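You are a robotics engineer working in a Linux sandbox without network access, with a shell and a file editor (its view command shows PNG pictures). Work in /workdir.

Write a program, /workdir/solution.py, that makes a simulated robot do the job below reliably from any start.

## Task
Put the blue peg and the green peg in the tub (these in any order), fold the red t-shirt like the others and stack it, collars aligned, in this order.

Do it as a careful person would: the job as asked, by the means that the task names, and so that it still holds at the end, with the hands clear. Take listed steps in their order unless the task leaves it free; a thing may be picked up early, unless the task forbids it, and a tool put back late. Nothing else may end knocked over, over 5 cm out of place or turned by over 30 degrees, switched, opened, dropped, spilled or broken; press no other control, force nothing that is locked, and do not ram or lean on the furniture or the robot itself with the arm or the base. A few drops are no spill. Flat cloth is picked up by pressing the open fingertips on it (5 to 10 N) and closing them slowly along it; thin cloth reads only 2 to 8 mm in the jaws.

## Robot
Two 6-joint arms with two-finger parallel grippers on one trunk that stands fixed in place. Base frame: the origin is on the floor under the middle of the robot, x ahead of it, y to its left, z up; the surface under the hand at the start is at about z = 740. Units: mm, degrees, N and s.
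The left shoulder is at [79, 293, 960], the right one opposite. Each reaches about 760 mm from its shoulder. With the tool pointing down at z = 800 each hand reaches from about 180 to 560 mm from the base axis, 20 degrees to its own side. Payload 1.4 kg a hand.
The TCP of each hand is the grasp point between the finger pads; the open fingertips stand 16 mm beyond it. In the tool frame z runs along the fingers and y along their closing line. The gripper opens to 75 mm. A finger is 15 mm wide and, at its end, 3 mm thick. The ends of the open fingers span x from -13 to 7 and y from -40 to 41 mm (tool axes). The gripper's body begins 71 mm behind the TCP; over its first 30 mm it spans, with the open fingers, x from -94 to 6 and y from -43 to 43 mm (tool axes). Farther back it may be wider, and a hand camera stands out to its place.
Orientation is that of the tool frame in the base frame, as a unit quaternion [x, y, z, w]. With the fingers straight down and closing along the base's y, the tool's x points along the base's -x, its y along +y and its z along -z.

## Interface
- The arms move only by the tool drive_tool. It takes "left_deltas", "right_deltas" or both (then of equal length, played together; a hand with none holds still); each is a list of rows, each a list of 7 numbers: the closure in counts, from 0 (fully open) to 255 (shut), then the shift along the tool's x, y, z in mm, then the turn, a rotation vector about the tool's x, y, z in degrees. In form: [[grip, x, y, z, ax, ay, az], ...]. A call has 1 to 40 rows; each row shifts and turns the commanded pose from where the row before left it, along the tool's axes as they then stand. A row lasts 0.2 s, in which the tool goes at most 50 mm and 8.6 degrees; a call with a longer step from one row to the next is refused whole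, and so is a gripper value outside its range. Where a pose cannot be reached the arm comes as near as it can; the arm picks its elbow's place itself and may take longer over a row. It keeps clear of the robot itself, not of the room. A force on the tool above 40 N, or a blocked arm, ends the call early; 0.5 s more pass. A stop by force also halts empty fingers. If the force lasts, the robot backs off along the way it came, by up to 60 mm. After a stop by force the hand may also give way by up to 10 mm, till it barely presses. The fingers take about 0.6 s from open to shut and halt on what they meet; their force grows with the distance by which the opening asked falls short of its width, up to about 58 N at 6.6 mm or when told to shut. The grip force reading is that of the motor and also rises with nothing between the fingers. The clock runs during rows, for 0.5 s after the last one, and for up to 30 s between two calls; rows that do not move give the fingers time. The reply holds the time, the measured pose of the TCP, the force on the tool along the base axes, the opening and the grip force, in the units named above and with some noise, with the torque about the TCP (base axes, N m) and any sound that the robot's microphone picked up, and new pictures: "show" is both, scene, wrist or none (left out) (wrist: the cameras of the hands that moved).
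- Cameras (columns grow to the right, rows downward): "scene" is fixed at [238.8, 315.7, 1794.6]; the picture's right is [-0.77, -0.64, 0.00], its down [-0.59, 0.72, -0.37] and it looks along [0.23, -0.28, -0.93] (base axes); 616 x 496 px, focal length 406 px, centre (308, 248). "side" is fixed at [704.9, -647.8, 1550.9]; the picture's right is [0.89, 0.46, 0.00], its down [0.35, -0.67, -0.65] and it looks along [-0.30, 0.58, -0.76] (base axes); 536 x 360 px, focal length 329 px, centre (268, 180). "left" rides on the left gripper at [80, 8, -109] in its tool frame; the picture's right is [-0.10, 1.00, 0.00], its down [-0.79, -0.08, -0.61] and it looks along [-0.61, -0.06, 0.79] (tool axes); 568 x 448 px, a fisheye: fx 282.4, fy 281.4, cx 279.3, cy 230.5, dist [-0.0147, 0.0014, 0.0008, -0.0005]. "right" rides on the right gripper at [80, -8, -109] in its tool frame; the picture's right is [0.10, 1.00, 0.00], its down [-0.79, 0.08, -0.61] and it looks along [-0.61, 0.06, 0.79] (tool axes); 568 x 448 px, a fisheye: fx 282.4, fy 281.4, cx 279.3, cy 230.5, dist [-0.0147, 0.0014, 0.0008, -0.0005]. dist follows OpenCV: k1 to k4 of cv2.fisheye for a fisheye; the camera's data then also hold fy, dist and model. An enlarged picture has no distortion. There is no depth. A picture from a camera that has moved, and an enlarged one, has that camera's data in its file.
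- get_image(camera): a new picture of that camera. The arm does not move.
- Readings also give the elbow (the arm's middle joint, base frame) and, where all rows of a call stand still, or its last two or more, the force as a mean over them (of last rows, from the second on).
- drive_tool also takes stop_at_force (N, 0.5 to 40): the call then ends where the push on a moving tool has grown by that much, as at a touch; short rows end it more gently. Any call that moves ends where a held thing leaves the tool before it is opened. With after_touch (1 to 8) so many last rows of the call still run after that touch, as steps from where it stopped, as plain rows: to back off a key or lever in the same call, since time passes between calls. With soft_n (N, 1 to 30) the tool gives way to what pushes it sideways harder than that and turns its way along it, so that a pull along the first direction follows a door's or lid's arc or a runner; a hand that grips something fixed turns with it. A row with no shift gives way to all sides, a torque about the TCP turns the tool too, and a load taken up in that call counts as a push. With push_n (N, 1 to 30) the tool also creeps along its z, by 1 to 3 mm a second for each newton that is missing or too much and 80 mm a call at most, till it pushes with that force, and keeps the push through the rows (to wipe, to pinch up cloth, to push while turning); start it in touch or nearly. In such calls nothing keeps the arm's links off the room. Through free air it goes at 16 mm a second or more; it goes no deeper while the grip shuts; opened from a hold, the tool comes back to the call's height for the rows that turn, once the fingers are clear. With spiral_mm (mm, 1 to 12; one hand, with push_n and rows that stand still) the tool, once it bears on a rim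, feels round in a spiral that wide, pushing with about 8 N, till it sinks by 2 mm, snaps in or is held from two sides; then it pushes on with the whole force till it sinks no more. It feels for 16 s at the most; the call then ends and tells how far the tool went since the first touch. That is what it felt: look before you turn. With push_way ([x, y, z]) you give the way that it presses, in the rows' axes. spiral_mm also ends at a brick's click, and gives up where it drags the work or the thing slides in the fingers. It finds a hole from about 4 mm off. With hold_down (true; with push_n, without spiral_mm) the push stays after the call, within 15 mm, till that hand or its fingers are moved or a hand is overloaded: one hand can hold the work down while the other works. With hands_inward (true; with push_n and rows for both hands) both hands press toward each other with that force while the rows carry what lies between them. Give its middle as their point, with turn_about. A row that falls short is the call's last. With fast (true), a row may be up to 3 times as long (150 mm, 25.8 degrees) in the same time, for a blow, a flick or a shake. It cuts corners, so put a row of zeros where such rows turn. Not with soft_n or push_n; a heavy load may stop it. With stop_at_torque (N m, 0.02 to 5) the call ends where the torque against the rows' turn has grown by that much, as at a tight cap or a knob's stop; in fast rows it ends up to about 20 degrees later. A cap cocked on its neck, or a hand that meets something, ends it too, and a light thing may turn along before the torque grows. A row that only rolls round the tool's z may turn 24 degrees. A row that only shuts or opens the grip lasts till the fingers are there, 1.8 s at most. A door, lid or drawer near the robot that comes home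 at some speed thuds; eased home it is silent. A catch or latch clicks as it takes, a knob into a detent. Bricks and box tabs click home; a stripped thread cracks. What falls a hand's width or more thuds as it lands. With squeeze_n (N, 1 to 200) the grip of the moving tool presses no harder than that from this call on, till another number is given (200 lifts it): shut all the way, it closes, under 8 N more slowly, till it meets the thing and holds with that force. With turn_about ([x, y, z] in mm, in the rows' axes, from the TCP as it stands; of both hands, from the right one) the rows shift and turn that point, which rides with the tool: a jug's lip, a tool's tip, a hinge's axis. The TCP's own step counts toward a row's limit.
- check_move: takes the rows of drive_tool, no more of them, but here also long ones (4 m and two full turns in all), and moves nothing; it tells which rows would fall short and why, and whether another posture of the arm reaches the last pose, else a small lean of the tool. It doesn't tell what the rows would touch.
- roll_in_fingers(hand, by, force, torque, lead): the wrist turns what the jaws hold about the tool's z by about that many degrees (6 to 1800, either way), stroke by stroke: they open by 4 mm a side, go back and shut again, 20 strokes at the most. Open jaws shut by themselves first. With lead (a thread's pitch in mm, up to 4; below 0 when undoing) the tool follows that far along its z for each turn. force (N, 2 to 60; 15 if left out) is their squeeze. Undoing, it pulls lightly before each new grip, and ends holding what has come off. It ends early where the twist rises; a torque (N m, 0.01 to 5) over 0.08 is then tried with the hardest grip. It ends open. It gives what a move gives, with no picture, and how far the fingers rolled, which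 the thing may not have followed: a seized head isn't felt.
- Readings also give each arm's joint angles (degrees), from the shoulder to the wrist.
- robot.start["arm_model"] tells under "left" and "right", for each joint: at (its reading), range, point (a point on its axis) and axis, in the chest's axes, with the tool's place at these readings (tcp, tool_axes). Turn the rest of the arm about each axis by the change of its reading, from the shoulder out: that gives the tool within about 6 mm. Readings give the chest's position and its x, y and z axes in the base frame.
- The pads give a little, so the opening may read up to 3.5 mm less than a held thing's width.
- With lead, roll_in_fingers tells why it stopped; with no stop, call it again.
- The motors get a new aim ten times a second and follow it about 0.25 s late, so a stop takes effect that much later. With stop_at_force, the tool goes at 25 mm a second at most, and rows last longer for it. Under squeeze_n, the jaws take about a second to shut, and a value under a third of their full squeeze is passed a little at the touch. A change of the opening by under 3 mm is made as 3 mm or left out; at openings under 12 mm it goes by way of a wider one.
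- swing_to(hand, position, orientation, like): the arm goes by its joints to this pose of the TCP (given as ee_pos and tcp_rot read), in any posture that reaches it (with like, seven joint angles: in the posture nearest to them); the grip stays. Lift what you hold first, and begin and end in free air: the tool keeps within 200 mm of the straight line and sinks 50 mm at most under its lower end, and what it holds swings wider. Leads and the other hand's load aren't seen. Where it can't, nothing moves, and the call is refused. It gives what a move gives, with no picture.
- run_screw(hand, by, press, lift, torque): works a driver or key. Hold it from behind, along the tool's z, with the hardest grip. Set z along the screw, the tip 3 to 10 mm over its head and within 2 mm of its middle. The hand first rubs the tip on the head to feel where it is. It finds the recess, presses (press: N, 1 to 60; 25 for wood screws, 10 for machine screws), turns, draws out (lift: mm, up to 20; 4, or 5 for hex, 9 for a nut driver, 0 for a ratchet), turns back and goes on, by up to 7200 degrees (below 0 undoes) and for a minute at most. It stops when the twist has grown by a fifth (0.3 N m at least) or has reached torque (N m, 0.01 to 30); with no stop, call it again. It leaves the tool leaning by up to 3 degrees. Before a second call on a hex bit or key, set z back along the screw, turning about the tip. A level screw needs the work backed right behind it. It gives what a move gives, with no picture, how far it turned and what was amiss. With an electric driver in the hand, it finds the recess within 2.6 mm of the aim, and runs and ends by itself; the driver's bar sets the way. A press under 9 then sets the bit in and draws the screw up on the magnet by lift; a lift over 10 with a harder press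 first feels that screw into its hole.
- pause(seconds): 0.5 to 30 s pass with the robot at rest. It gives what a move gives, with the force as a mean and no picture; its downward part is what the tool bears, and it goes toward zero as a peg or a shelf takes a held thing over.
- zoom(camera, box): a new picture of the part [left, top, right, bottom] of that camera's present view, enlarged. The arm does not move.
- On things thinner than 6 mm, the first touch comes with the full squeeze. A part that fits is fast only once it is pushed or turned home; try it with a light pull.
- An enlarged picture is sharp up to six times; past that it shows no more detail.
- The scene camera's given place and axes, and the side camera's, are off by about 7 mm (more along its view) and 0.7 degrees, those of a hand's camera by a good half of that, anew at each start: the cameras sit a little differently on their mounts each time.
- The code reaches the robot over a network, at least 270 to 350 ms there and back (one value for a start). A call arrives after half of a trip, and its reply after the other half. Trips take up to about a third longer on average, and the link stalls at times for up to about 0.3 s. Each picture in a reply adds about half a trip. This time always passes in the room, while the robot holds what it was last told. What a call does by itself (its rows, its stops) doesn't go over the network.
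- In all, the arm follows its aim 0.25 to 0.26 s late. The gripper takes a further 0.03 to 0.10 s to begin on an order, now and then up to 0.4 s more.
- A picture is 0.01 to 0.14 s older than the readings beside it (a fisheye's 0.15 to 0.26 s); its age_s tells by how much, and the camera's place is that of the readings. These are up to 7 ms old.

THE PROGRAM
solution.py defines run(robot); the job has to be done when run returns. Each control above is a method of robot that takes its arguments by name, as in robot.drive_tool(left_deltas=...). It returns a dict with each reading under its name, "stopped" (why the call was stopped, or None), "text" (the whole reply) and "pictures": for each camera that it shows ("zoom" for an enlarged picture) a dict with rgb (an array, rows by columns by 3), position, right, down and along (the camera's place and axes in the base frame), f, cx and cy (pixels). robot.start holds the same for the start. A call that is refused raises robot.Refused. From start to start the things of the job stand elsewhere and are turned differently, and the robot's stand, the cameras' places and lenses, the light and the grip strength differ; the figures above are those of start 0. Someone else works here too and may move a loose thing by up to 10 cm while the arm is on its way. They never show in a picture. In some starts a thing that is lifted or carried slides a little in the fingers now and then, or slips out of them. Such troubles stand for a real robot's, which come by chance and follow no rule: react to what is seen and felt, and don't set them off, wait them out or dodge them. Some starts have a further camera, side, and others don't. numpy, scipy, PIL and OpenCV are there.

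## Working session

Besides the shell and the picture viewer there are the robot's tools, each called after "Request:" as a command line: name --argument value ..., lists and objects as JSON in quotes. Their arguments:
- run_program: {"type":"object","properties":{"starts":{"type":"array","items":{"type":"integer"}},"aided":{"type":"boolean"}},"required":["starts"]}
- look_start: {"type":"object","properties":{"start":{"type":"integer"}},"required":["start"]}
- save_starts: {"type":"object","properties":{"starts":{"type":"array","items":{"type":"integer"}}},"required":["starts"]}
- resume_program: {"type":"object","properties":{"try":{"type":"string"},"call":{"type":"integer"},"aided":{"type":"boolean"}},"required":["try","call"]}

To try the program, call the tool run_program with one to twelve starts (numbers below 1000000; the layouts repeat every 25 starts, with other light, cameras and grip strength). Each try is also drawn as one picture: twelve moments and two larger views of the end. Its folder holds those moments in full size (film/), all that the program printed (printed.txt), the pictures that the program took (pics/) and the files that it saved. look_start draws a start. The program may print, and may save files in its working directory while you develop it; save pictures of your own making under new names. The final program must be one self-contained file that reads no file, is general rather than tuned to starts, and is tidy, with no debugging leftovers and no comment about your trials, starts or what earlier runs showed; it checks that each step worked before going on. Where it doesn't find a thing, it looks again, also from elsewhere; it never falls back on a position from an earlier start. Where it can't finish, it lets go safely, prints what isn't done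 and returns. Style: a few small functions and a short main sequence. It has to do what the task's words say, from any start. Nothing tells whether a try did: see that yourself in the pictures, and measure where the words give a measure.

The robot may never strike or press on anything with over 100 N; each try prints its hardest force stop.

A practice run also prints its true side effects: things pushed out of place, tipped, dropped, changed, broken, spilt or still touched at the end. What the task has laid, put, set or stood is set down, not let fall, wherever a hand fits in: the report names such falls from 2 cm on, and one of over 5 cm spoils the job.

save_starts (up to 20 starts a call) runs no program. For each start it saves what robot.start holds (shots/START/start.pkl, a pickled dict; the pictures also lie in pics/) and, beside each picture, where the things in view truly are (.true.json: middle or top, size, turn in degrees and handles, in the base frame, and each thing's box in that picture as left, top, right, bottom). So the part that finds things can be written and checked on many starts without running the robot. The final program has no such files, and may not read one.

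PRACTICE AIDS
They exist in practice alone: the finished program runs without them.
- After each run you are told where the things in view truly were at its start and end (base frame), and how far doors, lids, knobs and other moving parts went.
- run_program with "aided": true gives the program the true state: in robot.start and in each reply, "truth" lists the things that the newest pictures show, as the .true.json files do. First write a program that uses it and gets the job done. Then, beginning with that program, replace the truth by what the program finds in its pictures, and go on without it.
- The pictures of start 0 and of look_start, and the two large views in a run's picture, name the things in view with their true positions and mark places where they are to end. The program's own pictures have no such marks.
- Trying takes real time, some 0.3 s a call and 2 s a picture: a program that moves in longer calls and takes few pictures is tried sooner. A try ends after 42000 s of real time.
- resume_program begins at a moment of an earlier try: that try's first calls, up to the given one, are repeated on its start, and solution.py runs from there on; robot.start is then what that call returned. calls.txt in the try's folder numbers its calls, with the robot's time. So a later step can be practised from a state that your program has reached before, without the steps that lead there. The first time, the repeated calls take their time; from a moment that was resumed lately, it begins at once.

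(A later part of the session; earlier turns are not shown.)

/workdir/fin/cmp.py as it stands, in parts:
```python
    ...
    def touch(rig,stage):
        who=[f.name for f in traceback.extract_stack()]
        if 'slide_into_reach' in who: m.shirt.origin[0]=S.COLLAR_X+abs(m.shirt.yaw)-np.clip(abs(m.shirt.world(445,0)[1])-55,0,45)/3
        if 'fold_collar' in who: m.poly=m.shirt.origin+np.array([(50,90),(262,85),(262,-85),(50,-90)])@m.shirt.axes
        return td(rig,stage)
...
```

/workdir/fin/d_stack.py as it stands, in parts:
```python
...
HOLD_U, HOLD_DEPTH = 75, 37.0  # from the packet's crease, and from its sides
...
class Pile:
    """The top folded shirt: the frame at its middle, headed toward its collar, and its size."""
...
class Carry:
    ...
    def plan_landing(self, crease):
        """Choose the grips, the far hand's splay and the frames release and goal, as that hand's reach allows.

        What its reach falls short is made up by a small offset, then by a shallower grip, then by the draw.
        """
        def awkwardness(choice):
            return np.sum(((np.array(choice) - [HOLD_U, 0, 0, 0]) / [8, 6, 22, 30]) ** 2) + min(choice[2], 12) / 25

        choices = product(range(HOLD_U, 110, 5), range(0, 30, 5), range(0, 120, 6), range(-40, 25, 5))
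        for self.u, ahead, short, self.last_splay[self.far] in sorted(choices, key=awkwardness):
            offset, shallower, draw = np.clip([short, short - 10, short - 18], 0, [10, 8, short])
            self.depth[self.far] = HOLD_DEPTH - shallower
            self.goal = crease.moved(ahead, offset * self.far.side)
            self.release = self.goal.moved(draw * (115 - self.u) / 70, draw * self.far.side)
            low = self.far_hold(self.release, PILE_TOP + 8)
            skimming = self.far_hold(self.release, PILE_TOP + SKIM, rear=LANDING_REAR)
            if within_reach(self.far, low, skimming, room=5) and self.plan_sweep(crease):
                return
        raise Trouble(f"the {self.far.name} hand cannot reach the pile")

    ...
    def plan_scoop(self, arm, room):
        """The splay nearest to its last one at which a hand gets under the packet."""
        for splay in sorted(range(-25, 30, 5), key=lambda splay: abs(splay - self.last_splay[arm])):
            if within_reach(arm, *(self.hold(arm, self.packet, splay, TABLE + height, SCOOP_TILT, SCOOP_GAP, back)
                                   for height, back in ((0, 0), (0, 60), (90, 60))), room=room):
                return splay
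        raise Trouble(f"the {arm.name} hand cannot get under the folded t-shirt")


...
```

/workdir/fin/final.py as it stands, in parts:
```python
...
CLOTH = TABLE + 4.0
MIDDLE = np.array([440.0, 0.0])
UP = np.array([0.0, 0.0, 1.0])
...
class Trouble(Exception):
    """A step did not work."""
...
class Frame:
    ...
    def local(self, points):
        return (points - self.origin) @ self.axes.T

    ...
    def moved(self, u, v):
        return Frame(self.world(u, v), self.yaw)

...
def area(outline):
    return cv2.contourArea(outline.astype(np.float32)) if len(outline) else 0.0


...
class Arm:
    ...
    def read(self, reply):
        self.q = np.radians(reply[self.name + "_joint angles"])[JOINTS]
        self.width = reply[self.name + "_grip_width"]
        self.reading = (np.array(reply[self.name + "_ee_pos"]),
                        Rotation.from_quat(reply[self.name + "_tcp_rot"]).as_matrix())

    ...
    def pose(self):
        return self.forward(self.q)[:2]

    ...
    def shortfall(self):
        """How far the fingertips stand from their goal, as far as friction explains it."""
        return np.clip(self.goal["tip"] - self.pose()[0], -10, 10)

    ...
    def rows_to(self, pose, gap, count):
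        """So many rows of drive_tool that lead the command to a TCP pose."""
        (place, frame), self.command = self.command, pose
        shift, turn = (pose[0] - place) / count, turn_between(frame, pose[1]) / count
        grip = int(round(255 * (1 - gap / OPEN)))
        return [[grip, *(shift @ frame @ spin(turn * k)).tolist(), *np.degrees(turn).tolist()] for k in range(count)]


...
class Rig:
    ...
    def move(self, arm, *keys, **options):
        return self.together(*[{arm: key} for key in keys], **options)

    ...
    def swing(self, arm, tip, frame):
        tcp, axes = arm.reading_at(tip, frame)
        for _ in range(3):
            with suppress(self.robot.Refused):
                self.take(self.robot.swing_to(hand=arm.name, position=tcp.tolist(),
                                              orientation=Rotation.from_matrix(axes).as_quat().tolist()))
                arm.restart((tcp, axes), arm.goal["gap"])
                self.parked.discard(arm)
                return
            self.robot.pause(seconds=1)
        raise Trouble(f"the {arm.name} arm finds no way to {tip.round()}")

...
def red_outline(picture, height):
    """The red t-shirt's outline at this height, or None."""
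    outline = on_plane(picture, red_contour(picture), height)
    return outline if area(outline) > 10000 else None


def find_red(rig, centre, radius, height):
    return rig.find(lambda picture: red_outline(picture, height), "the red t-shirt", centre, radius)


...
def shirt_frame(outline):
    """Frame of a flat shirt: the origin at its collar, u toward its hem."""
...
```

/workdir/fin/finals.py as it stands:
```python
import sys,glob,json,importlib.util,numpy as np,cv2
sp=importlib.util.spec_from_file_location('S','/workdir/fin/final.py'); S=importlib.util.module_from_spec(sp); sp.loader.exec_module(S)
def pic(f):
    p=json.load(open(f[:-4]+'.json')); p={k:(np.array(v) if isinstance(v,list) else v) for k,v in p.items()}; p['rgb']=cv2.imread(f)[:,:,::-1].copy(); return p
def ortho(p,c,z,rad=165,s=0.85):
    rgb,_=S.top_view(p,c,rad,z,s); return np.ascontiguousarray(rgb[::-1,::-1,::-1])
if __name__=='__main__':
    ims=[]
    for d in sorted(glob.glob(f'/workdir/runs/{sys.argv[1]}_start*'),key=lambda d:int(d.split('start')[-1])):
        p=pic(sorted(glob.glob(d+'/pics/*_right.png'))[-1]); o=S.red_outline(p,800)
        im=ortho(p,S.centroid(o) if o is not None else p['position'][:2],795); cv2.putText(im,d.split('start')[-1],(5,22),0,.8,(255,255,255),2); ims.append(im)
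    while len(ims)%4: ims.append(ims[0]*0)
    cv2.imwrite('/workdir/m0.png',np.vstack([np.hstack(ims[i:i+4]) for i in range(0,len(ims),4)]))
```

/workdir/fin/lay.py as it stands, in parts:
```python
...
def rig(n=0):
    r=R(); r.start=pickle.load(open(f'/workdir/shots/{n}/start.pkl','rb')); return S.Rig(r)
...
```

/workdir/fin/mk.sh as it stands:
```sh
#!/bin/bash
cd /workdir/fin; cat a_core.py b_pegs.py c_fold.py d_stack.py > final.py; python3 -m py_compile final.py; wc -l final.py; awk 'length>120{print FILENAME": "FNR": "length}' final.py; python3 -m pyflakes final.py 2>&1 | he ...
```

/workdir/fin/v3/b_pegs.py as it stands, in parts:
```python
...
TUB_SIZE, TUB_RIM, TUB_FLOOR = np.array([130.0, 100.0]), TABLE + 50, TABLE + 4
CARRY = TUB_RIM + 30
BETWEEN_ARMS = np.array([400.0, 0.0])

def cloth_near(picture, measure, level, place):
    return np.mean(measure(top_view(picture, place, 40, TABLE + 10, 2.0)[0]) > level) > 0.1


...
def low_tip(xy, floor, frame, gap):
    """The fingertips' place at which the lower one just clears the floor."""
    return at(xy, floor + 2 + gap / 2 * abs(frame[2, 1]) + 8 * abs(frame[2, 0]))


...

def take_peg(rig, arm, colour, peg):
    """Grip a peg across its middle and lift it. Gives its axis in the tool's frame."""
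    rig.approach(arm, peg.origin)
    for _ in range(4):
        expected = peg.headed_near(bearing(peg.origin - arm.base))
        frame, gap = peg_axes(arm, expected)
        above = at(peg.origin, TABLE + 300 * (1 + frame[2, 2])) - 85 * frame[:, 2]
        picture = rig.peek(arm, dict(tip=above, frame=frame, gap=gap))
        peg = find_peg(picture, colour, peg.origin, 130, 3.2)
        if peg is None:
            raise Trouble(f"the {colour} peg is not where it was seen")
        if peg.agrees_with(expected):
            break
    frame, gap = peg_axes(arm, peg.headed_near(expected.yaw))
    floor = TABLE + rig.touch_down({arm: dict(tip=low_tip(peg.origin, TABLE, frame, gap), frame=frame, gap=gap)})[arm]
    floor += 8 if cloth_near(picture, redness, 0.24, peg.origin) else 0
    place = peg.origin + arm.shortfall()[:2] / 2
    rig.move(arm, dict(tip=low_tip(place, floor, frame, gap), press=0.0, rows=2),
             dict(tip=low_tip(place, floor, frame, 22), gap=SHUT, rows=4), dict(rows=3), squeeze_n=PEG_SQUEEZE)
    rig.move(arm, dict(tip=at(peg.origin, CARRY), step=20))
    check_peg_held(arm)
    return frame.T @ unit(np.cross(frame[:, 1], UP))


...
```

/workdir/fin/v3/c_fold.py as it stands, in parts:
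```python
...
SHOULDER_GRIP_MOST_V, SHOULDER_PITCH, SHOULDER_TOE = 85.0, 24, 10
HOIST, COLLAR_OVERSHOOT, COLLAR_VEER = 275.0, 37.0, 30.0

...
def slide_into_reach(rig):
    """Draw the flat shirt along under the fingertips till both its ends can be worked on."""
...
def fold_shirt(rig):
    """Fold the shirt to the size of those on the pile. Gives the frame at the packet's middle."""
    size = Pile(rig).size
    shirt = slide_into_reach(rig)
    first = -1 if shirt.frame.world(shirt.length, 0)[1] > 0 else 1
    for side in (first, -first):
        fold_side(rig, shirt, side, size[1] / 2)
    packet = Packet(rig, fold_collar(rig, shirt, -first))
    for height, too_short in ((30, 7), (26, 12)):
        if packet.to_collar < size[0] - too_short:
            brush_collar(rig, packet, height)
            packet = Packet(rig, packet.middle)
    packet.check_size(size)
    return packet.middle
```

```bash
cd /workdir/fin; python3 - <<'E'
d=open('d_stack.py').read()
d=d.replace("range(0, 120, 6), range(-40, 25, 5))","range(0, 120, 6), range(-40, 45, 5))")
d=d.replace('''        """Choose the grips, the far hand's splay and the frames release and goal, as that hand's reach allows.

        What its reach falls short is made up by a small offset, then by a shallower grip, then by the draw.
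''','''        """Choose the grips, the far hand's splay and the frames release and goal, as that hand's reach allows.

        What its reach falls short is made up by the near hand's draw and by a shallower grip.
''')
d=d.replace('''            offset, shallower, draw = np.clip([short, short - 10, short - 18], 0, [10, 8, short])
            self.depth[self.far] = HOLD_DEPTH - shallower
            self.goal = crease.moved(ahead, offset * self.far.side)
''','''            shallower = np.clip(short - 10, 0, 8)
            self.depth[self.far], draw, self.goal = HOLD_DEPTH - shallower, short - shallower, crease.moved(ahead, 0)
''')
d=d.replace("sorted(range(-25, 30, 5), key=lambda splay","sorted(range(-25, 40, 5), key=lambda splay")
open('d_stack.py','w').write(d)
b=open('b_pegs.py').read()
old=b[b.index("    floor += 8 if cloth_near"):b.index("    rig.move(arm, dict(tip=low_tip(place, floor, frame, gap), press=0.0, rows=2),")]
b=b.replace(old,'''    place = peg.origin + arm.shortfall()[:2] / 2
    if cloth_near(picture, redness, 0.24, peg.origin):
        floor += rise_off_cloth(rig, arm, low_tip(place, floor, frame, gap))
''')
b=b.replace('''def take_peg(rig''','''def rise_off_cloth(rig, arm, tip):
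    """Lift the fingertips till they are clear of the cloth they touch. Gives how far their goal had to rise."""
    clear, rise = arm.pose()[0][2] + CLOTH_CLEARANCE, 0.0
    for _ in range(5):
        missing = clear - arm.pose()[0][2]
        if missing < 1.5:
            return rise
        rise += missing
        rig.move(arm, dict(tip=tip + rise * UP, press=0.0, rows=2), dict(rows=1))
    raise Trouble("the fingertips do not come clear of the cloth")


def take_peg(rig''')
b=b.replace("CARRY = TUB_RIM + 30\n","CARRY, CLOTH_CLEARANCE = TUB_RIM + 30, 8.0\n")
open('b_pegs.py','w').write(b)
c=open('c_fold.py').read()
c=c.replace("275.0, 37.0, 30.0","275.0, 37.0, 18.0")
open('c_fold.py','w').write(c)
E
./mk.sh 2>&1 | grep -v pyflakes; time python3 lay.py | sed 's/packet.*//' | diff /tmp/lay5.txt - | grep '>'; cat > flat.py <<'E'
import glob,numpy as np
from finals import S,pic
from scipy.spatial import cKDTree
out=[]
for d in sorted(glob.glob('/workdir/runs/03[48]_start*')):
    a0=None; r=[]
    for f in sorted(glob.glob(d+'/pics/*_zoom.png')):
        o=S.red_outline(pic(f),S.CLOTH)
        if o is None: continue
        a=S.area(o); a0=a0 or a
        if a>0.93*a0 or '305' in d:
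            l=S.shirt_frame(o).local(o); r.append((round(cKDTree(l).query(l*[1,-1])[0].mean(),1),round(a/a0,2)))
    print(d[-3:],round(a0),' '.join(f'{x}/{y}' for x,y in r[-3:]))
E
python3 flat.py
```

```text
1370 final.py
> 1 (276, -421, -1) u 75 goal [2. 0.] release [5. 6.] over [107.   6.] 1 splay [-15, -25] [-15, -25] 
> 6 (347, -464, -20) u 75 goal [0. 0.] release [19. 34.] over [105.  54.] 1 splay [20, -25] [35, -25] 
> 8 (291, -449, 12) u 80 goal [5. 0.] release [13. 16.] over [100.  16.] 0.5 splay [-20, -25] [-20, -25] 
> 12 (290, -488, 23) u 90 goal [5. 0.] release [26. 58.] over [90. 58.] 0.5 splay [-25, -25] [-35, -25] 
> 15 (341.0, -475.0, -13.0) u 75 goal [0. 0.] release [13. 22.] over [105.  42.] 1 splay [20, -25] [30, -25] 
> 16 (337.0, -460.0, 14.0) u 80 goal [0. 0.] release [3. 6.] over [100.   6.] 0.5 splay [-5, -25] [-5, -25] 
> 19 (299.0, -457.0, 17.0) u 75 goal [ 5. -0.] release [18. 22.] over [105.  22.] 0.5 splay [-25, -25] [-25, -25] 
276 157695 1.4/0.99 0.9/0.98 0.8/0.98
278 161597 1.1/0.99 1.0/0.99 0.8/1.0
280 156464 1.2/0.99 0.9/0.99 1.2/0.99
281 159600 0.9/0.99 0.8/0.99 0.7/0.99
283 160093 1.1/0.99 1.1/0.99 0.8/0.99
284 156681 1.1/0.99 0.9/0.99 1.0/0.99
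287 155602 1.8/0.98 1.7/0.98 1.2/0.99
289 155963 1.0/0.99 0.9/1.0 1.3/0.99
290 163465 1.8/0.98 1.6/0.99 0.8/1.0
291 159661 2.1/0.98 2.0/0.98 1.0/1.0
294 154582 1.2/0.99 0.8/1.0 0.8/0.98
299 155477 1.3/0.98 1.0/0.99 0.9/1.0
300 152501 1.1/0.99 1.1/0.99 0.8/1.0
301 154741 1.4/0.99 0.8/0.98 0.7/0.98
302 157816 2.7/0.96 2.6/0.97 0.9/0.98
303 154772 1.2/0.99 1.0/0.99 0.8/1.0
304 156816 1.0/0.99 0.9/0.99 0.8/0.98
305 156650 6.3/0.1 5.6/0.35 12.2/0.53
306 155234 1.1/0.99 0.8/0.99 0.8/0.99
307 157313 1.1/0.98 0.8/0.99 0.9/0.98
308 159341 1.0/0.99 1.0/0.99 0.8/1.0
309 157331 1.2/0.99 0.9/1.0 0.7/1.0
310 156528 1.0/0.99 0.8/1.0 0.8/1.0
311 159199 1.3/0.98 1.2/0.99 0.8/0.99
real	0m39.346s
user	0m39.423s
sys	0m0.052s
```

```bash
cd /workdir/fin; python3 - <<'E'
c=open('c_fold.py').read()
c=c.replace('''    size = Pile(rig).size
    shirt = slide_into_reach(rig)
''','''    size = Pile(rig).size
    if area(find_red(rig, MIDDLE, 400, CLOTH)) < 3 * size.prod():
        raise Trouble("the red t-shirt does not lie spread out")
    shirt = slide_into_reach(rig)
''')
open('c_fold.py','w').write(c)
E
./mk.sh 2>&1 | grep -v pyflakes; python3 undefined.py; (python3 full.py 3 > /tmp/f3.txt 2>&1 &  python3 full.py 6 > /tmp/f6.txt 2>&1 & python3 stk.py > /tmp/stk.txt 2>&1; wait); cat /tmp/f3.txt /tmp/f6.txt; grep -v "\]   $" /tmp/stk.txt; wc -l /tmp/stk.txt; sed -n '/^def take_peg/,/^def set_down/p' b_pegs.py
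```

```text
1372 final.py
unused {'run'}
unused methods []
fit 0.1260287752695689
done: blue peg into the tub
done: green peg into the tub
brushed
done: fold the red t-shirt
overhang at the crease, right, collar and left edges (mm): [3. 2. 3. 3.]
done: stack it neatly
126 set() {'blue': array([-4.,  5.]), 'green': array([ -3., -23.])} 17
fit 0.13776040544384888
done: blue peg into the tub
done: green peg into the tub
brushed
done: fold the red t-shirt
overhang at the crease, right, collar and left edges (mm): [3. 0. 3. 2.]
done: stack it neatly
126 set() {'blue': array([-4.,  4.]), 'green': array([ -3., -24.])} 30
17 ([0, -25], [0, -25]) [ 0.  0. 60.] [ 0.  0. 63.] [np.float64(6.3), 'right', ['place_on_pile', 'carry_over']]  
25 /tmp/stk.txt
def take_peg(rig, arm, colour, peg):
    """Grip a peg across its middle and lift it. Gives its axis in the tool's frame."""
    rig.approach(arm, peg.origin)
    for _ in range(4):
        expected = peg.headed_near(bearing(peg.origin - arm.base))
        frame, gap = peg_axes(arm, expected)
        above = at(peg.origin, TABLE + 300 * (1 + frame[2, 2])) - 85 * frame[:, 2]
        picture = rig.peek(arm, dict(tip=above, frame=frame, gap=gap))
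        peg = find_peg(picture, colour, peg.origin, 130, 3.2)
        if peg is None:
            raise Trouble(f"the {colour} peg is not where it was seen")
        if peg.agrees_with(expected):
            break
    frame, gap = peg_axes(arm, peg.headed_near(expected.yaw))
    floor = TABLE + rig.touch_down({arm: dict(tip=low_tip(peg.origin, TABLE, frame, gap), frame=frame, gap=gap)})[arm]
    place = peg.origin + arm.shortfall()[:2] / 2
    if cloth_near(picture, redness, 0.24, peg.origin):
        floor += rise_off_cloth(rig, arm, low_tip(place, floor, frame, gap))
    rig.move(arm, dict(tip=low_tip(place, floor, frame, gap), press=0.0, rows=2),
             dict(tip=low_tip(place, floor, frame, 22), gap=SHUT, rows=4), dict(rows=3), squeeze_n=PEG_SQUEEZE)
    rig.move(arm, dict(tip=at(peg.origin, CARRY), step=20))
    check_peg_held(arm)
    return frame.T @ unit(np.cross(frame[:, 1], UP))


def set_down(rig, arm, tip, frame):
```

```bash
cd /workdir/fin; mkdir -p v4; cp a_core.py b_pegs.py c_fold.py d_stack.py final.py v4/; cp final.py ../solution.py
```

```text
(no output)
```

Request:
run_program --starts '[305,331,312,313,314,315,316,317,318,319,320,321]' --aided false

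```text
start 305: the program ran to its end; ended at 428 s after 191 calls; force stops 0; side effects: none; picture: runs/039_start305/film.png
truly, at the start (base frame, mm): blue peg middle [537.0, 463.0, 747.0], turned 66.0 degrees; peg tub top [570.0, -248.0, 744.0], turned -79.0 degrees; green peg middle [317.0, 401.0, 747.0], turned 105.0 degrees; red t-shirt middle [399.0, 103.0, 742.0], its own corners (two of the hem, then the upper outer ends) [[618.0, 285.0, 742.0], [641.0, -47.0, 742.0], [302.0, -157.0, 743.0], [267.0, 346.0, 743.0]], the middle of its top edge [197.0, 88.0, 742.0], 100% lying open; folded yellow t-shirt middle [272.0, -333.0, 771.0], turned -92.0 degrees; folded blue t-shirt middle [282.0, -344.0, 750.0], turned -95.0 degrees; tub middle [570.0, -248.0, 765.0], turned -79.0 degrees; black key stem middle [320.0, 895.0, 764.0], turned -90.0 degrees
truly, at the end (base frame, mm): blue peg middle [577.0, -243.0, 751.0], turned -91.0 degrees; peg tub top [570.0, -248.0, 744.0], turned -79.0 degrees; green peg middle [578.0, -242.0, 766.0], turned -106.0 degrees; red t-shirt middle [269.0, -333.0, 796.0], its own corners (two of the hem, then the upper outer ends) [[350.0, -294.0, 791.0], [331.0, -327.0, 792.0], [295.0, -288.0, 807.0], [315.0, -266.0, 790.0]], the middle of its top edge [384.0, -340.0, 783.0], 26% lying open; white test lead middle [262.0, -564.0, 743.0]; red test lead middle [262.0, -666.0, 743.0]; white test plug middle [380.0, -588.0, 746.0], turned -90.0 degrees; white test plug middle [380.0, -540.0, 746.0], turned -90.0 degrees; red test plug middle [380.0, -642.0, 746.0], turned -90.0 degrees; folded yellow t-shirt middle [271.0, -331.0, 771.0], turned -93.0 degrees; red test plug middle [380.0, -690.0, 746.0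], turned -90.0 degrees; folded blue t-shirt middle [281.0, -343.0, 750.0], turned -95.0 degrees; brown test plug middle [381.0, -744.0, 746.0], turned -90.0 degrees; brass contact rail middle [385.0, 877.0, 755.0], turned -90.0 degrees
done: blue peg into the tub
done: green peg into the tub
done: fold the red t-shirt
overhang at the crease, right, collar and left edges (mm): [-7.  5. 14. -5.]
done: stack it neatly

start 331: the program ran to its end; ended at 452 s after 191 calls; force stops 0; side effects: none; picture: runs/039_start331/film.png
truly, at the start (base frame, mm): blue peg middle [425.0, 323.0, 747.0], turned -173.0 degrees; peg tub top [632.0, -323.0, 744.0], turned -61.0 degrees; green peg middle [512.0, 251.0, 747.0], turned 17.0 degrees; red t-shirt middle [476.0, 21.0, 742.0], its own corners (two of the hem, then the upper outer ends) [[703.0, 193.0, 742.0], [711.0, -140.0, 742.0], [367.0, -234.0, 743.0], [355.0, 270.0, 743.0]], the middle of its top edge [273.0, 16.0, 742.0], 100% lying open; black key stem middle [370.0, 795.0, 764.0], turned -90.0 degrees; brass contact rail middle [435.0, 777.0, 755.0], turned -90.0 degrees; black key stem middle [370.0, 830.0, 764.0], turned -90.0 degrees
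truly, at the end (base frame, mm): blue peg middle [644.0, -315.0, 751.0], turned 108.0 degrees; peg tub top [632.0, -323.0, 744.0], turned -61.0 degrees; green peg middle [641.0, -319.0, 766.0], turned -77.0 degrees; red t-shirt middle [336.0, -461.0, 796.0], its own corners (two of the hem, then the upper outer ends) [[399.0, -454.0, 795.0], [401.0, -500.0, 791.0], [381.0, -414.0, 808.0], [387.0, -379.0, 799.0]], the middle of its top edge [437.0, -504.0, 783.0], 25% lying open; white test lead middle [312.0, -664.0, 743.0]; folded yellow t-shirt middle [347.0, -464.0, 771.0], turned -110.0 degrees; folded blue t-shirt middle [353.0, -472.0, 750.0], turned -113.0 degrees; red test lead middle [312.0, -766.0, 743.0]; white test plug middle [430.0, -640.0, 746.0], turned -90.0 degrees; white test plug middle [430.0, -688.0, 746.0], turned -90.0 degrees; red test plug middle [430.0, -742.0, 746.0], turned -90.0 degrees; red test plug middle [430.0, -790.0, 746.0], turned -90.0 degrees
done: blue peg into the tub
done: green peg into the tub
done: fold the red t-shirt
overhang at the crease, right, collar and left edges (mm): [-5.  8.  2.  5.]
done: stack it neatly

start 312: the program ran to its end; ended at 453 s after 190 calls; force stops 0; side effects: none; picture: runs/039_start312/film.png
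truly, at the start (base frame, mm): blue peg middle [476.0, 258.0, 747.0], turned -121.0 degrees; peg tub top [635.0, -388.0, 744.0], turned -109.0 degrees; green peg middle [372.0, 262.0, 747.0], turned 29.0 degrees; red t-shirt middle [386.0, -73.0, 742.0], its own corners (two of the hem, then the upper outer ends) [[616.0, 95.0, 742.0], [619.0, -237.0, 742.0], [273.0, -326.0, 743.0], [269.0, 178.0, 743.0]], the middle of its top edge [183.0, -75.0, 742.0], 100% lying open; black key stem middle [320.0, 745.0, 764.0], turned -90.0 degrees; brass contact rail middle [385.0, 727.0, 755.0], turned -90.0 degrees; black key stem middle [320.0, 780.0, 764.0], turned -90.0 degrees; black key stem middle [320.0, 815.0, 764.0], turned -90.0 degrees
truly, at the end (base frame, mm): blue peg middle [650.0, -403.0, 751.0], turned -114.0 degrees; peg tub top [635.0, -388.0, 744.0], turned -109.0 degrees; green peg middle [621.0, -394.0, 753.0], turned 61.0 degrees; red t-shirt middle [289.0, -507.0, 795.0], its own corners (two of the hem, then the upper outer ends) [[360.0, -424.0, 791.0], [339.0, -520.0, 791.0], [324.0, -593.0, 793.0], [346.0, -542.0, 805.0]], the middle of its top edge [393.0, -458.0, 783.0], 27% lying open; folded yellow t-shirt middle [290.0, -497.0, 771.0], turned -68.0 degrees; white test lead middle [262.0, -714.0, 743.0]; folded blue t-shirt middle [302.0, -491.0, 750.0], turned -70.0 degrees; black key stem middle [320.0, 745.0, 764.0], turned -90.0 degrees; black key stem middle [320.0, 780.0, 764.0], turned -90.0 degrees; red test lead middle [262.0, -816.0, 743.0]; black key stem middle [320.0, 815.0, 764.0], turned -90.0 degrees; brass contact rail middle [385.0, 727.0, 755.0], turned -90.0 degrees; white test plug middle [380.0, -690.0, 746.0],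 turned -90.0 degrees; white test plug middle [380.0, -738.0, 746.0], turned -90.0 degrees; red test plug middle [380.0, -792.0, 746.0], turned -90.0 degrees; red test plug middle [380.0, -840.0, 746.0], turned -90.0 degrees
done: blue peg into the tub
done: green peg into the tub
done: fold the red t-shirt
overhang at the crease, right, collar and left edges (mm): [-2. 22. 11. -7.]
done: stack it neatly

start 313: the program ran to its end; ended at 426 s after 190 calls; force stops 0; side effects: none; picture: runs/039_start313/film.png
truly, at the start (base frame, mm): blue peg middle [484.0, 214.0, 747.0], turned 177.0 degrees; peg tub top [632.0, -313.0, 744.0], turned -68.0 degrees; green peg middle [415.0, 438.0, 747.0], turned 52.0 degrees; red t-shirt middle [422.0, 5.0, 742.0], its own corners (two of the hem, then the upper outer ends) [[644.0, 183.0, 742.0], [662.0, -149.0, 742.0], [320.0, -253.0, 743.0], [294.0, 251.0, 743.0]], the middle of its top edge [219.0, -6.0, 742.0], 100% lying open; folded yellow t-shirt middle [329.0, -399.0, 771.0], turned -76.0 degrees; black key stem middle [370.0, 795.0, 764.0], turned -90.0 degrees; folded blue t-shirt middle [342.0, -397.0, 750.0], turned -79.0 degrees; brass contact rail middle [435.0, 777.0, 755.0], turned -90.0 degrees; black key stem middle [370.0, 830.0, 764.0], turned -90.0 degrees
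truly, at the end (base frame, mm): blue peg middle [658.0, -304.0, 751.0], turned 100.0 degrees; peg tub top [632.0, -313.0, 744.0], turned -68.0 degrees; green peg middle [637.0, -306.0, 753.0], turned -86.0 degrees; red t-shirt middle [324.0, -393.0, 794.0], its own corners (two of the hem, then the upper outer ends) [[389.0, -351.0, 791.0], [414.0, -409.0, 788.0], [342.0, -329.0, 804.0], [324.0, -298.0, 786.0]], the middle of its top edge [437.0, -367.0, 783.0], 27% lying open; white test lead middle [312.0, -664.0, 743.0]; red test lead middle [312.0, -766.0, 743.0]; folded yellow t-shirt middle [329.0, -399.0, 771.0], turned -76.0 degrees; folded blue t-shirt middle [342.0, -397.0, 750.0], turned -79.0 degrees; white test plug middle [430.0, -640.0, 746.0], turned -90.0 degrees; white test plug middle [430.0, -688.0, 746.0], turned -90.0 degrees; red test plug middle [430.0, -742.0, 746.0], turned -90.0 degrees; brass contact rail middle [435.0, 777.0, 755.0], turned -90.0 degrees; red test plug middle [430.0, -790.0, 746.0], turned -90.0 degrees
done: blue peg into the tub
done: green peg into the tub
done: fold the red t-shirt
overhang at the crease, right, collar and left edges (mm): [-6.  1. 12.  7.]
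done: stack it neatly

start 314: the program ran to its end; ended at 451 s after 189 calls; force stops 0; side effects: none; picture: runs/039_start314/film.png
truly, at the start (base frame, mm): blue peg middle [447.0, 382.0, 747.0], turned -128.0 degrees; peg tub top [592.0, -258.0, 744.0], turned -72.0 degrees; green peg middle [313.0, 463.0, 747.0], turned -126.0 degrees; red t-shirt middle [410.0, 142.0, 742.0], its own corners (two of the hem, then the upper outer ends) [[607.0, 348.0, 742.0], [668.0, 20.0, 742.0], [343.0, -127.0, 743.0], [252.0, 369.0, 743.0]], the middle of its top edge [211.0, 105.0, 742.0], 100% lying open; folded yellow t-shirt middle [308.0, -305.0, 771.0], turned -106.0 degrees; black key stem middle [320.0, 895.0, 764.0], turned -90.0 degrees; folded blue t-shirt middle [315.0, -315.0, 750.0], turned -109.0 degrees; brass contact rail middle [385.0, 877.0, 755.0], turned -90.0 degrees; black key stem middle [320.0, 930.0, 764.0], turned -90.0 degrees; black key stem middle [320.0, 965.0, 764.0], turned -90.0 degrees; black key stem middle [320.0, 1000.0, 764.0], turned -90.0 degrees; tub middle [592.0, -258.0, 765.0], turned -72.0 degrees
truly, at the end (base frame, mm): blue peg middle [596.0, -248.0, 751.0], turned 103.0 degrees; peg tub top [592.0, -258.0, 744.0], turned -72.0 degrees; green peg middle [600.0, -251.0, 766.0], turned 80.0 degrees; red t-shirt middle [299.0, -302.0, 795.0], its own corners (two of the hem, then the upper outer ends) [[362.0, -294.0, 790.0], [340.0, -303.0, 789.0], [358.0, -265.0, 804.0], [362.0, -242.0, 791.0]], the middle of its top edge [412.0, -332.0, 783.0], 27% lying open; white test lead middle [262.0, -564.0, 743.0]; red test lead middle [262.0, -666.0, 743.0]; white test plug middle [380.0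, -588.0, 746.0], turned -90.0 degrees; white test plug middle [380.0, -540.0, 746.0], turned -90.0 degrees; red test plug middle [380.0, -642.0, 746.0], turned -90.0 degrees; red test plug middle [380.0, -690.0, 746.0], turned -90.0 degrees; brown test plug middle [381.0, -744.0, 746.0], turned -90.0 degrees; folded yellow t-shirt middle [308.0, -304.0, 771.0], turned -106.0 degrees; folded blue t-shirt middle [314.0, -315.0, 750.0], turned -109.0 degrees; brass contact rail middle [385.0, 877.0, 755.0], turned -90.0 degrees
done: blue peg into the tub
done: green peg into the tub
done: fold the red t-shirt
overhang at the crease, right, collar and left edges (mm): [-0.  8. 10.  2.]
done: stack it neatly

start 315: the program ran to its end; ended at 450 s after 198 calls; force stops 0; side effects: none; picture: runs/039_start315/film.png
truly, at the start (base frame, mm): blue peg middle [489.0, 326.0, 747.0], turned 152.0 degrees; peg tub top [617.0, -341.0, 744.0], turned -93.0 degrees; green peg middle [564.0, 201.0, 747.0], turned -34.0 degrees; red t-shirt middle [475.0, -46.0, 742.0], its own corners (two of the hem, then the upper outer ends) [[705.0, 123.0, 742.0], [708.0, -210.0, 742.0], [363.0, -300.0, 743.0], [358.0, 205.0, 743.0]], the middle of its top edge [272.0, -48.0, 742.0], 100% lying open; black key stem middle [370.0, 745.0, 764.0], turned -90.0 degrees; brass contact rail middle [435.0, 727.0, 755.0], turned -90.0 degrees; black key stem middle [370.0, 780.0, 764.0], turned -90.0 degrees; folded yellow t-shirt middle [341.0, -475.0, 771.0], turned -103.0 degrees; folded blue t-shirt middle [349.0, -487.0, 750.0], turned -106.0 degrees; black key stem middle [370.0, 815.0, 764.0], turned -90.0 degrees; tub middle [617.0, -341.0, 765.0], turned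 -93.0 degrees
truly, at the end (base frame, mm): blue peg middle [634.0, -336.0, 751.0], turned -104.0 degrees; peg tub top [617.0, -341.0, 744.0], turned -93.0 degrees; green peg middle [633.0, -344.0, 766.0], turned 75.0 degrees; red t-shirt middle [331.0, -468.0, 795.0], its own corners (two of the hem, then the upper outer ends) [[407.0, -451.0, 789.0], [374.0, -500.0, 789.0], [402.0, -503.0, 782.0], [354.0, -523.0, 809.0]], the middle of its top edge [446.0, -474.0, 783.0], 27% lying open; folded yellow t-shirt middle [341.0, -474.0, 771.0], turned -103.0 degrees; white test lead middle [312.0, -714.0, 743.0]; folded blue t-shirt middle [349.0, -486.0, 750.0], turned -106.0 degrees; red test lead middle [312.0, -816.0, 743.0]; white test plug middle [430.0, -690.0, 746.0], turned -90.0 degrees; white test plug middle [430.0, -738.0, 746.0], turned -90.0 degrees; red test plug middle [430.0, -792.0, 746.0], turned -90.0 degrees
done: blue peg into the tub
done: green peg into the tub
done: fold the red t-shirt
overhang at the crease, right, collar and left edges (mm): [ 1. -3.  8. 15.]
done: stack it neatly

start 316: the program ran to its end; ended at 444 s after 191 calls; force stops 0; side effects: none; picture: runs/039_start316/film.png
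truly, at the start (base frame, mm): blue peg middle [354.0, 276.0, 747.0], turned -125.0 degrees; peg tub top [645.0, -387.0, 744.0], turned -99.0 degrees; green peg middle [455.0, 241.0, 747.0], turned 87.0 degrees; red t-shirt middle [456.0, -66.0, 742.0], its own corners (two of the hem, then the upper outer ends) [[664.0, 129.0, 742.0], [707.0, -201.0, 742.0], [374.0, -331.0, 743.0], [310.0, 170.0, 743.0]], the middle of its top edge [255.0, -92.0, 742.0], 100% lying open; black key stem middle [370.0, 745.0, 764.0], turned -90.0 degrees; brass contact rail middle [435.0, 727.0, 755.0], turned -90.0 degrees; black key stem middle [370.0, 780.0, 764.0], turned -90.0 degrees; folded yellow t-shirt middle [337.0, -460.0, 771.0], turned -76.0 degrees; black key stem middle [370.0, 815.0, 764.0], turned -90.0 degrees; folded blue t-shirt middle [350.0, -459.0, 750.0], turned -79.0 degrees; black key stem middle [370.0, 850.0, 764.0], turned -90.0 degrees; tub middle [645.0, -387.0, 765.0], turned -99.0 degrees
truly, at the end (base frame, mm): blue peg middle [667.0, -402.0, 751.0], turned -99.0 degrees; peg tub top [645.0, -387.0, 744.0], turned -99.0 degrees; green peg middle [632.0, -390.0, 753.0], turned 90.0 degrees; red t-shirt middle [325.0, -462.0, 794.0], its own corners (two of the hem, then the upper outer ends) [[393.0, -437.0, 791.0], [396.0, -481.0, 789.0], [403.0, -486.0, 791.0], [357.0, -509.0, 806.0]], the middle of its top edge [439.0, -421.0, 783.0], 28% lying open; white test lead middle [312.0, -714.0, 743.0]; folded yellow t-shirt middle [336.0, -459.0, 771.0], turned -76.0 degrees; folded blue t-shirt middle [350.0, -458.0, 750.0], turned -79.0 degrees; black key stem middle [370.0, 745.0, 764.0], turned -90.0 degrees; black key stem middle [370.0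, 780.0, 764.0], turned -90.0 degrees; red test lead middle [312.0, -816.0, 743.0]; brass contact rail middle [435.0, 727.0, 755.0], turned -90.0 degrees; white test plug middle [430.0, -690.0, 746.0], turned -90.0 degrees; white test plug middle [430.0, -738.0, 746.0], turned -90.0 degrees; red test plug middle [430.0, -792.0, 746.0], turned -90.0 degrees
done: blue peg into the tub
done: green peg into the tub
done: fold the red t-shirt
overhang at the crease, right, collar and left edges (mm): [ 3. -2. 11.  6.]
done: stack it neatly

start 317: the program ran to its end; ended at 448 s after 196 calls; force stops 0; side effects: none; picture: runs/039_start317/film.png
truly, at the start (base frame, mm): blue peg middle [372.0, 359.0, 747.0], turned 165.0 degrees; peg tub top [622.0, -328.0, 744.0], turned -78.0 degrees; green peg middle [510.0, 343.0, 747.0], turned -125.0 degrees; red t-shirt middle [472.0, 55.0, 742.0], its own corners (two of the hem, then the upper outer ends) [[694.0, 233.0, 742.0], [712.0, -99.0, 742.0], [370.0, -203.0, 743.0], [344.0, 301.0, 743.0]], the middle of its top edge [269.0, 44.0, 742.0], 100% lying open; folded yellow t-shirt middle [386.0, -397.0, 771.0], turned -92.0 degrees; folded blue t-shirt middle [396.0, -407.0, 750.0], turned -94.0 degrees
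truly, at the end (base frame, mm): blue peg middle [642.0, -319.0, 751.0], turned -74.0 degrees; peg tub top [623.0, -328.0, 744.0], turned -78.0 degrees; green peg middle [649.0, -328.0, 766.0], turned 89.0 degrees; red t-shirt middle [370.0, -388.0, 795.0], its own corners (two of the hem, then the upper outer ends) [[410.0, -374.0, 787.0], [421.0, -391.0, 789.0], [414.0, -332.0, 802.0], [448.0, -350.0, 783.0]], the middle of its top edge [486.0, -411.0, 784.0], 26% lying open; white test lead middle [362.0, -614.0, 743.0]; red test lead middle [362.0, -716.0, 743.0]; folded yellow t-shirt middle [385.0, -396.0, 771.0], turned -91.0 degrees; folded blue t-shirt middle [395.0, -406.0, 750.0], turned -94.0 degrees; white test plug middle [480.0, -590.0, 746.0], turned -90.0 degrees; white test plug middle [480.0, -638.0, 746.0], turned -90.0 degrees; red test plug middle [480.0, -692.0, 746.0], turned -90.0 degrees
done: blue peg into the tub
done: green peg into the tub
done: fold the red t-shirt
overhang at the crease, right, collar and left edges (mm): [12. -1.  7.  6.]
done: stack it neatly

start 318: the program ran to its end; ended at 484 s after 208 calls; force stops 0; side effects: green peg was let fall 3 cm into its place; picture: runs/039_start318/film.png
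truly, at the start (base frame, mm): blue peg middle [518.0, 447.0, 747.0], turned 166.0 degrees; peg tub top [710.0, -178.0, 744.0], turned -81.0 degrees; green peg middle [384.0, 469.0, 747.0], turned 164.0 degrees; red t-shirt middle [482.0, 82.0, 742.0], its own corners (two of the hem, then the upper outer ends) [[701.0, 265.0, 742.0], [725.0, -68.0, 742.0], [386.0, -179.0, 743.0], [349.0, 325.0, 743.0]], the middle of its top edge [280.0, 67.0, 742.0], 100% lying open; folded yellow t-shirt middle [355.0, -360.0, 771.0], turned -108.0 degrees; folded blue t-shirt middle [361.0, -369.0, 750.0], turned -110.0 degrees
truly, at the end (base frame, mm): blue peg middle [720.0, -191.0, 753.0], turned 98.0 degrees; peg tub top [710.0, -178.0, 744.0], turned -81.0 degrees; green peg middle [738.0, -189.0, 751.0], turned 101.0 degrees; red t-shirt middle [346.0, -353.0, 794.0], its own corners (two of the hem, then the upper outer ends) [[430.0, -366.0, 789.0], [406.0, -362.0, 790.0], [355.0, -329.0, 798.0], [395.0, -392.0, 793.0]], the middle of its top edge [450.0, -392.0, 783.0], 28% lying open; white test lead middle [312.0, -564.0, 743.0]; red test lead middle [312.0, -666.0, 743.0]; folded yellow t-shirt middle [355.0, -355.0, 771.0], turned -106.0 degrees; white test plug middle [430.0, -588.0, 746.0], turned -90.0 degrees; white test plug middle [430.0, -540.0, 746.0], turned -90.0 degrees; folded blue t-shirt middle [361.0, -365.0, 750.0], turned -110.0 degrees; red test plug middle [430.0, -642.0, 746.0], turned -90.0 degrees; red test plug middle [430.0, -690.0, 746.0], turned -90.0 degrees; brown test plug middle [431.0, -744.0, 746.0], turned -90.0 degrees
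done: blue peg into the tub
done: green peg into the tub
trouble: the red t-shirt is not where it was seen
done: fold the red t-shirt
overhang at the crease, right, collar and left edges (mm): [ 0. -1.  7. 16.]
done: stack it neatly

start 319: the program ran to its end; ended at 448 s after 190 calls; force stops 0; side effects: none; picture: runs/039_start319/film.png
truly, at the start (base frame, mm): blue peg middle [393.0, 198.0, 747.0], turned 171.0 degrees; peg tub top [591.0, -418.0, 744.0], turned -65.0 degrees; green peg middle [504.0, 320.0, 747.0], turned -8.0 degrees; red t-shirt middle [406.0, -68.0, 742.0], its own corners (two of the hem, then the upper outer ends) [[612.0, 130.0, 742.0], [659.0, -200.0, 742.0], [328.0, -334.0, 743.0], [257.0, 166.0, 743.0]], the middle of its top edge [205.0, -96.0, 742.0], 100% lying open; folded yellow t-shirt middle [299.0, -457.0, 771.0], turned -73.0 degrees; folded blue t-shirt middle [312.0, -457.0, 750.0], turned -76.0 degrees; black key stem middle [320.0, 745.0, 764.0], turned -90.0 degrees; brass contact rail middle [385.0, 727.0, 755.0], turned -90.0 degrees; tub middle [591.0, -418.0, 765.0], turned -65.0 degrees; black key stem middle [320.0, 780.0, 764.0], turned -90.0 degrees; black key stem middle [320.0, 815.0, 764.0], turned -90.0 degrees
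truly, at the end (base frame, mm): blue peg middle [610.0, -408.0, 751.0], turned 105.0 degrees; peg tub top [591.0, -418.0, 744.0], turned -65.0 degrees; green peg middle [579.0, -413.0, 753.0], turned 97.0 degrees; red t-shirt middle [294.0, -470.0, 794.0], its own corners (two of the hem, then the upper outer ends) [[361.0, -399.0, 785.0], [344.0, -482.0, 795.0], [375.0, -525.0, 793.0], [311.0, -506.0, 806.0]], the middle of its top edge [409.0, -420.0, 783.0], 29% lying open; white test lead middle [262.0, -714.0, 743.0]; folded yellow t-shirt middle [299.0, -457.0, 771.0], turned -73.0 degrees; folded blue t-shirt middle [312.0, -457.0, 750.0], turned -76.0 degrees; black key stem middle [320.0, 745.0, 764.0], turned -90.0 degrees; black key stem middle [320.0, 780.0, 764.0], turned -90.0 degrees; red test lead middle [262.0, -816.0, 743.0]; black key stem middle [320.0, 815.0, 764.0], turned -90.0 degrees; brass contact rail middle [385.0, 727.0, 755.0], turned -90.0 degrees; white test plug middle [380.0, -690.0, 746.0], turned -90.0 degrees; white test plug middle [380.0, -738.0, 746.0], turned -90.0 degrees; red test plug middle [380.0, -792.0, 746.0], turned -90.0 degrees
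done: blue peg into the tub
done: green peg into the tub
done: fold the red t-shirt
overhang at the crease, right, collar and left edges (mm): [-1. 17. 17. -4.]
done: stack it neatly

start 320: the program ran to its end; ended at 315 s after 147 calls; force stops 0; side effects: none; picture: runs/039_start320/film.png
truly, at the start (base frame, mm): blue peg middle [350.0, 427.0, 747.0], turned 121.0 degrees; peg tub top [555.0, -299.0, 744.0], turned -53.0 degrees; green peg middle [516.0, 455.0, 747.0], turned -161.0 degrees; red t-shirt middle [396.0, 93.0, 742.0], its own corners (two of the hem, then the upper outer ends) [[596.0, 296.0, 742.0], [652.0, -32.0, 742.0], [326.0, -175.0, 743.0], [240.0, 322.0, 743.0]], the middle of its top edge [196.0, 58.0, 742.0], 100% lying open; folded yellow t-shirt middle [280.0, -342.0, 771.0], turned -93.0 degrees; folded blue t-shirt middle [290.0, -353.0, 750.0], turned -95.0 degrees; tub middle [555.0, -299.0, 765.0], turned -53.0 degrees
truly, at the end (base frame, mm): blue peg middle [544.0, -286.0, 751.0], turned -54.0 degrees; peg tub top [554.0, -298.0, 744.0], turned -53.0 degrees; green peg middle [544.0, -285.0, 766.0], turned 132.0 degrees; red t-shirt middle [437.0, 104.0, 745.0], its own corners (two of the hem, then the upper outer ends) [[632.0, 292.0, 742.0], [652.0, 90.0, 764.0], [418.0, -144.0, 742.0], [276.0, 312.0, 742.0]], the middle of its top edge [240.0, 47.0, 742.0], 87% lying open; white test lead middle [262.0, -564.0, 743.0]; red test lead middle [262.0, -666.0, 743.0]; white test plug middle [380.0, -588.0, 746.0], turned -90.0 degrees; white test plug middle [380.0, -540.0, 746.0], turned -90.0 degrees; red test plug middle [380.0, -642.0, 746.0], turned -90.0 degrees; folded yellow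 t-shirt middle [280.0, -342.0, 771.0], turned -93.0 degrees; red test plug middle [380.0, -690.0, 746.0], turned -90.0 degrees; folded blue t-shirt middle [290.0, -353.0, 750.0], turned -95.0 degrees; brown test plug middle [381.0, -744.0, 746.0], turned -90.0 degrees
done: blue peg into the tub
done: green peg into the tub
trouble: the red t-shirt is not where it was seen
trouble: the red t-shirt is not where it was seen
trouble: the red t-shirt is not where it was seen
trouble: the red t-shirt is not where it was seen
trouble: the red t-shirt is not where it was seen
trouble: a side of the red t-shirt is not folded in
not done: fold the red t-shirt; stack it neatly

start 321: the program ran to its end; ended at 432 s after 182 calls; force stops 0; side effects: none; picture: runs/039_start321/film.png
truly, at the start (base frame, mm): blue peg middle [402.0, 519.0, 747.0], turned 45.0 degrees; peg tub top [629.0, -254.0, 744.0], turned -98.0 degrees; green peg middle [505.0, 484.0, 747.0], turned 111.0 degrees; red t-shirt middle [407.0, 136.0, 742.0], its own corners (two of the hem, then the upper outer ends) [[631.0, 313.0, 742.0], [646.0, -20.0, 742.0], [304.0, -122.0, 743.0], [281.0, 383.0, 743.0]], the middle of its top edge [204.0, 127.0, 742.0], 100% lying open; folded yellow t-shirt middle [354.0, -241.0, 771.0], turned -94.0 degrees; folded blue t-shirt middle [364.0, -253.0, 750.0], turned -97.0 degrees; black key stem middle [370.0, 945.0, 764.0], turned -90.0 degrees; brass contact rail middle [435.0, 927.0, 755.0], turned -90.0 degrees; black key stem middle [370.0, 980.0, 764.0], turned -90.0 degrees
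truly, at the end (base frame, mm): blue peg middle [646.0, -261.0, 751.0], turned 84.0 degrees; peg tub top [629.0, -254.0, 744.0], turned -98.0 degrees; green peg middle [640.0, -255.0, 766.0], turned 100.0 degrees; red t-shirt middle [349.0, -235.0, 795.0], its own corners (two of the hem, then the upper outer ends) [[422.0, -222.0, 788.0], [403.0, -229.0, 789.0], [408.0, -192.0, 806.0], [397.0, -158.0, 784.0]], the middle of its top edge [466.0, -242.0, 783.0], 27% lying open; red test lead middle [312.0, -616.0, 743.0]; white test lead middle [312.0, -514.0, 743.0]; red test plug middle [430.0, -592.0, 746.0], turned -90.0 degrees; white test plug middle [430.0, -538.0, 746.0], turned -90.0 degrees; red test plug middle [430.0, -640.0, 746.0], turned -90.0 degrees; white test plug middle [430.0, -490.0, 746.0], turned -90.0 degrees; brown test plug middle [431.0, -694.0, 746.0], turned -90.0 degrees
done: blue peg into the tub
done: green peg into the tub
done: fold the red t-shirt
overhang at the crease, right, collar and left edges (mm): [ 0. -3. 12.  1.]
done: stack it neatly
```

```bash
cd /workdir/fin; python3 measure.py 039; cd ../runs/039_start320; tail -n +72 calls.txt | tr '\n' ';' | sed 's/drive_tool/d/g; s/swing_to/sw/g; s/ s / /g'; ls pics | grep png | tail -32 | tr '\n' ' '
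```

```text
305 pile [222. 179.] red [229. 180.] over rear/right/front/left [-7.  7. 15. -5.] yaw 1 L [82. 81. 80. 81. 80. 79.] R [95. 94. 92. 90. 90. 90.]
312 pile [220. 182.] red [233. 199.] over rear/right/front/left [ 1. 25. 11. -7.] yaw -1 L [73. 79. 82. 83. 80. 77.] R [ 93. 102. 115. 105. 103. 101.]
313 pile [223. 185.] red [230. 194.] over rear/right/front/left [-5.  1. 12.  8.] yaw 2 L [ 92.  88.  86.  99. 101.  96.] R [84. 92. 93. 93. 93. 94.]
314 pile [224. 184.] red [234. 191.] over rear/right/front/left [2. 7. 9. 1.] yaw 2 L [82. 79. 79. 91. 83. 86.] R [98. 95. 96. 93. 95. 94.]
315 pile [217. 181.] red [227. 193.] over rear/right/front/left [ 1. -3.  9. 15.] yaw 2 L [ 84.  93. 100. 104. 106. 105.] R [81. 83. 86. 81. 78. 83.]
316 pile [215. 179.] red [230. 185.] over rear/right/front/left [ 4. -1. 11.  6.] yaw 0 L [87. 91. 95. 95. 95. 95.] R [84. 84. 86. 88. 86. 87.]
317 pile [214. 178.] red [235. 185.] over rear/right/front/left [11. -1. 10.  8.] yaw -2 L [83. 83. 85. 97. 89. 92.] R [71. 80. 79. 82. 86. 88.]
318 pile [216. 176.] red [226. 193.] over rear/right/front/left [ 1.  0. 10. 16.] yaw 0 L [ 87.  94.  97.  99. 103. 104.] R [82. 88. 87. 88. 88. 87.]
319 pile [215. 177.] red [232. 192.] over rear/right/front/left [-1. 19. 18. -4.] yaw 2 L [72. 79. 84. 82. 79. 83.] R [ 94.  98. 105. 101. 101.  96.]
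320 no view
321 pile [217. 179.] red [231. 180.] over rear/right/front/left [ 0.  0. 13.  1.] yaw -1 L [84. 85. 83. 88. 87. 89.] R [74. 79. 84. 85. 88. 89.]
331 pile [215. 179.] red [213. 195.] over rear/right/front/left [-6. 11.  4.  5.] yaw 6 L [64. 65. 93. 93. 81. 82.] R [ 94. 100.  97.  95.  92.  89.]
72 171.9 d;73 172.6 zoom;74 175.2 d;75 177.8 d;76 179.4 d;77 181.0 d;78 183.1 sw;79 183.4 zoom;80 185.4 sw;81 189.2 d;82 191.0 sw;83 191.3 zoom;84 191.8 zoom;85 192.3 zoom;86 194.5 sw;87 196.9 sw;88 199.8 d;89 202.3 d;90 205.5 d;91 207.0 d;92 208.9 sw;93 211.3 sw;94 211.6 zoom;95 213.7 sw;96 216.1 sw;97 218.6 d;98 220.6 d;99 223.1 d;100 224.6 d;101 226.6 sw;102 228.9 sw;103 229.2 zoom;104 231.8 sw;105 234.8 d;106 236.8 d;107 238.1 d;108 239.4 d;109 241.7 sw;110 242.0 zoom;111 244.6 sw;112 247.8 d;113 249.8 d;114 251.1 d;115 252.4 d;116 254.7 sw;117 255.1 zoom;118 257.7 sw;119 260.7 d;120 263.0 d;121 264.2 d;122 265.5 d;123 267.8 sw;124 268.1 zoom;125 270.7 sw;126 273.8 d;127 275.8 d;128 276.9 d;129 278.1 d;130 280.4 sw;131 280.7 zoom;132 283.3 sw;133 286.5 d;134 288.5 d;135 289.7 d;136 290.9 d;137 293.2 sw;138 293.5 zoom;139 296.1 sw;140 299.1 d;141 301.3 d;142 304.5 d;143 307.3 d;144 310.6 d;145 311.8 d;146 314.0 sw;147 314.3 zoom;064_right.png 067_zoom.png 068_zoom.png 070_left.png 072_left.png 073_left.png 074_left.png 086_zoom.png 087_zoom.png 089_right.png 096_right.png 097_zoom.png 102_right.png 104_zoom.png 106_right.png 109_zoom.png 110_zoom.png 111_zoom.png 122_zoom.png 132_zoom.png 134_left.png 140_zoom.png 142_left.png 148_zoom.png 150_left.png 156_zoom.png 158_left.png 164_zoom.png 166_left.png 172_zoom.png 174_left.png 182_zoom.png 
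```

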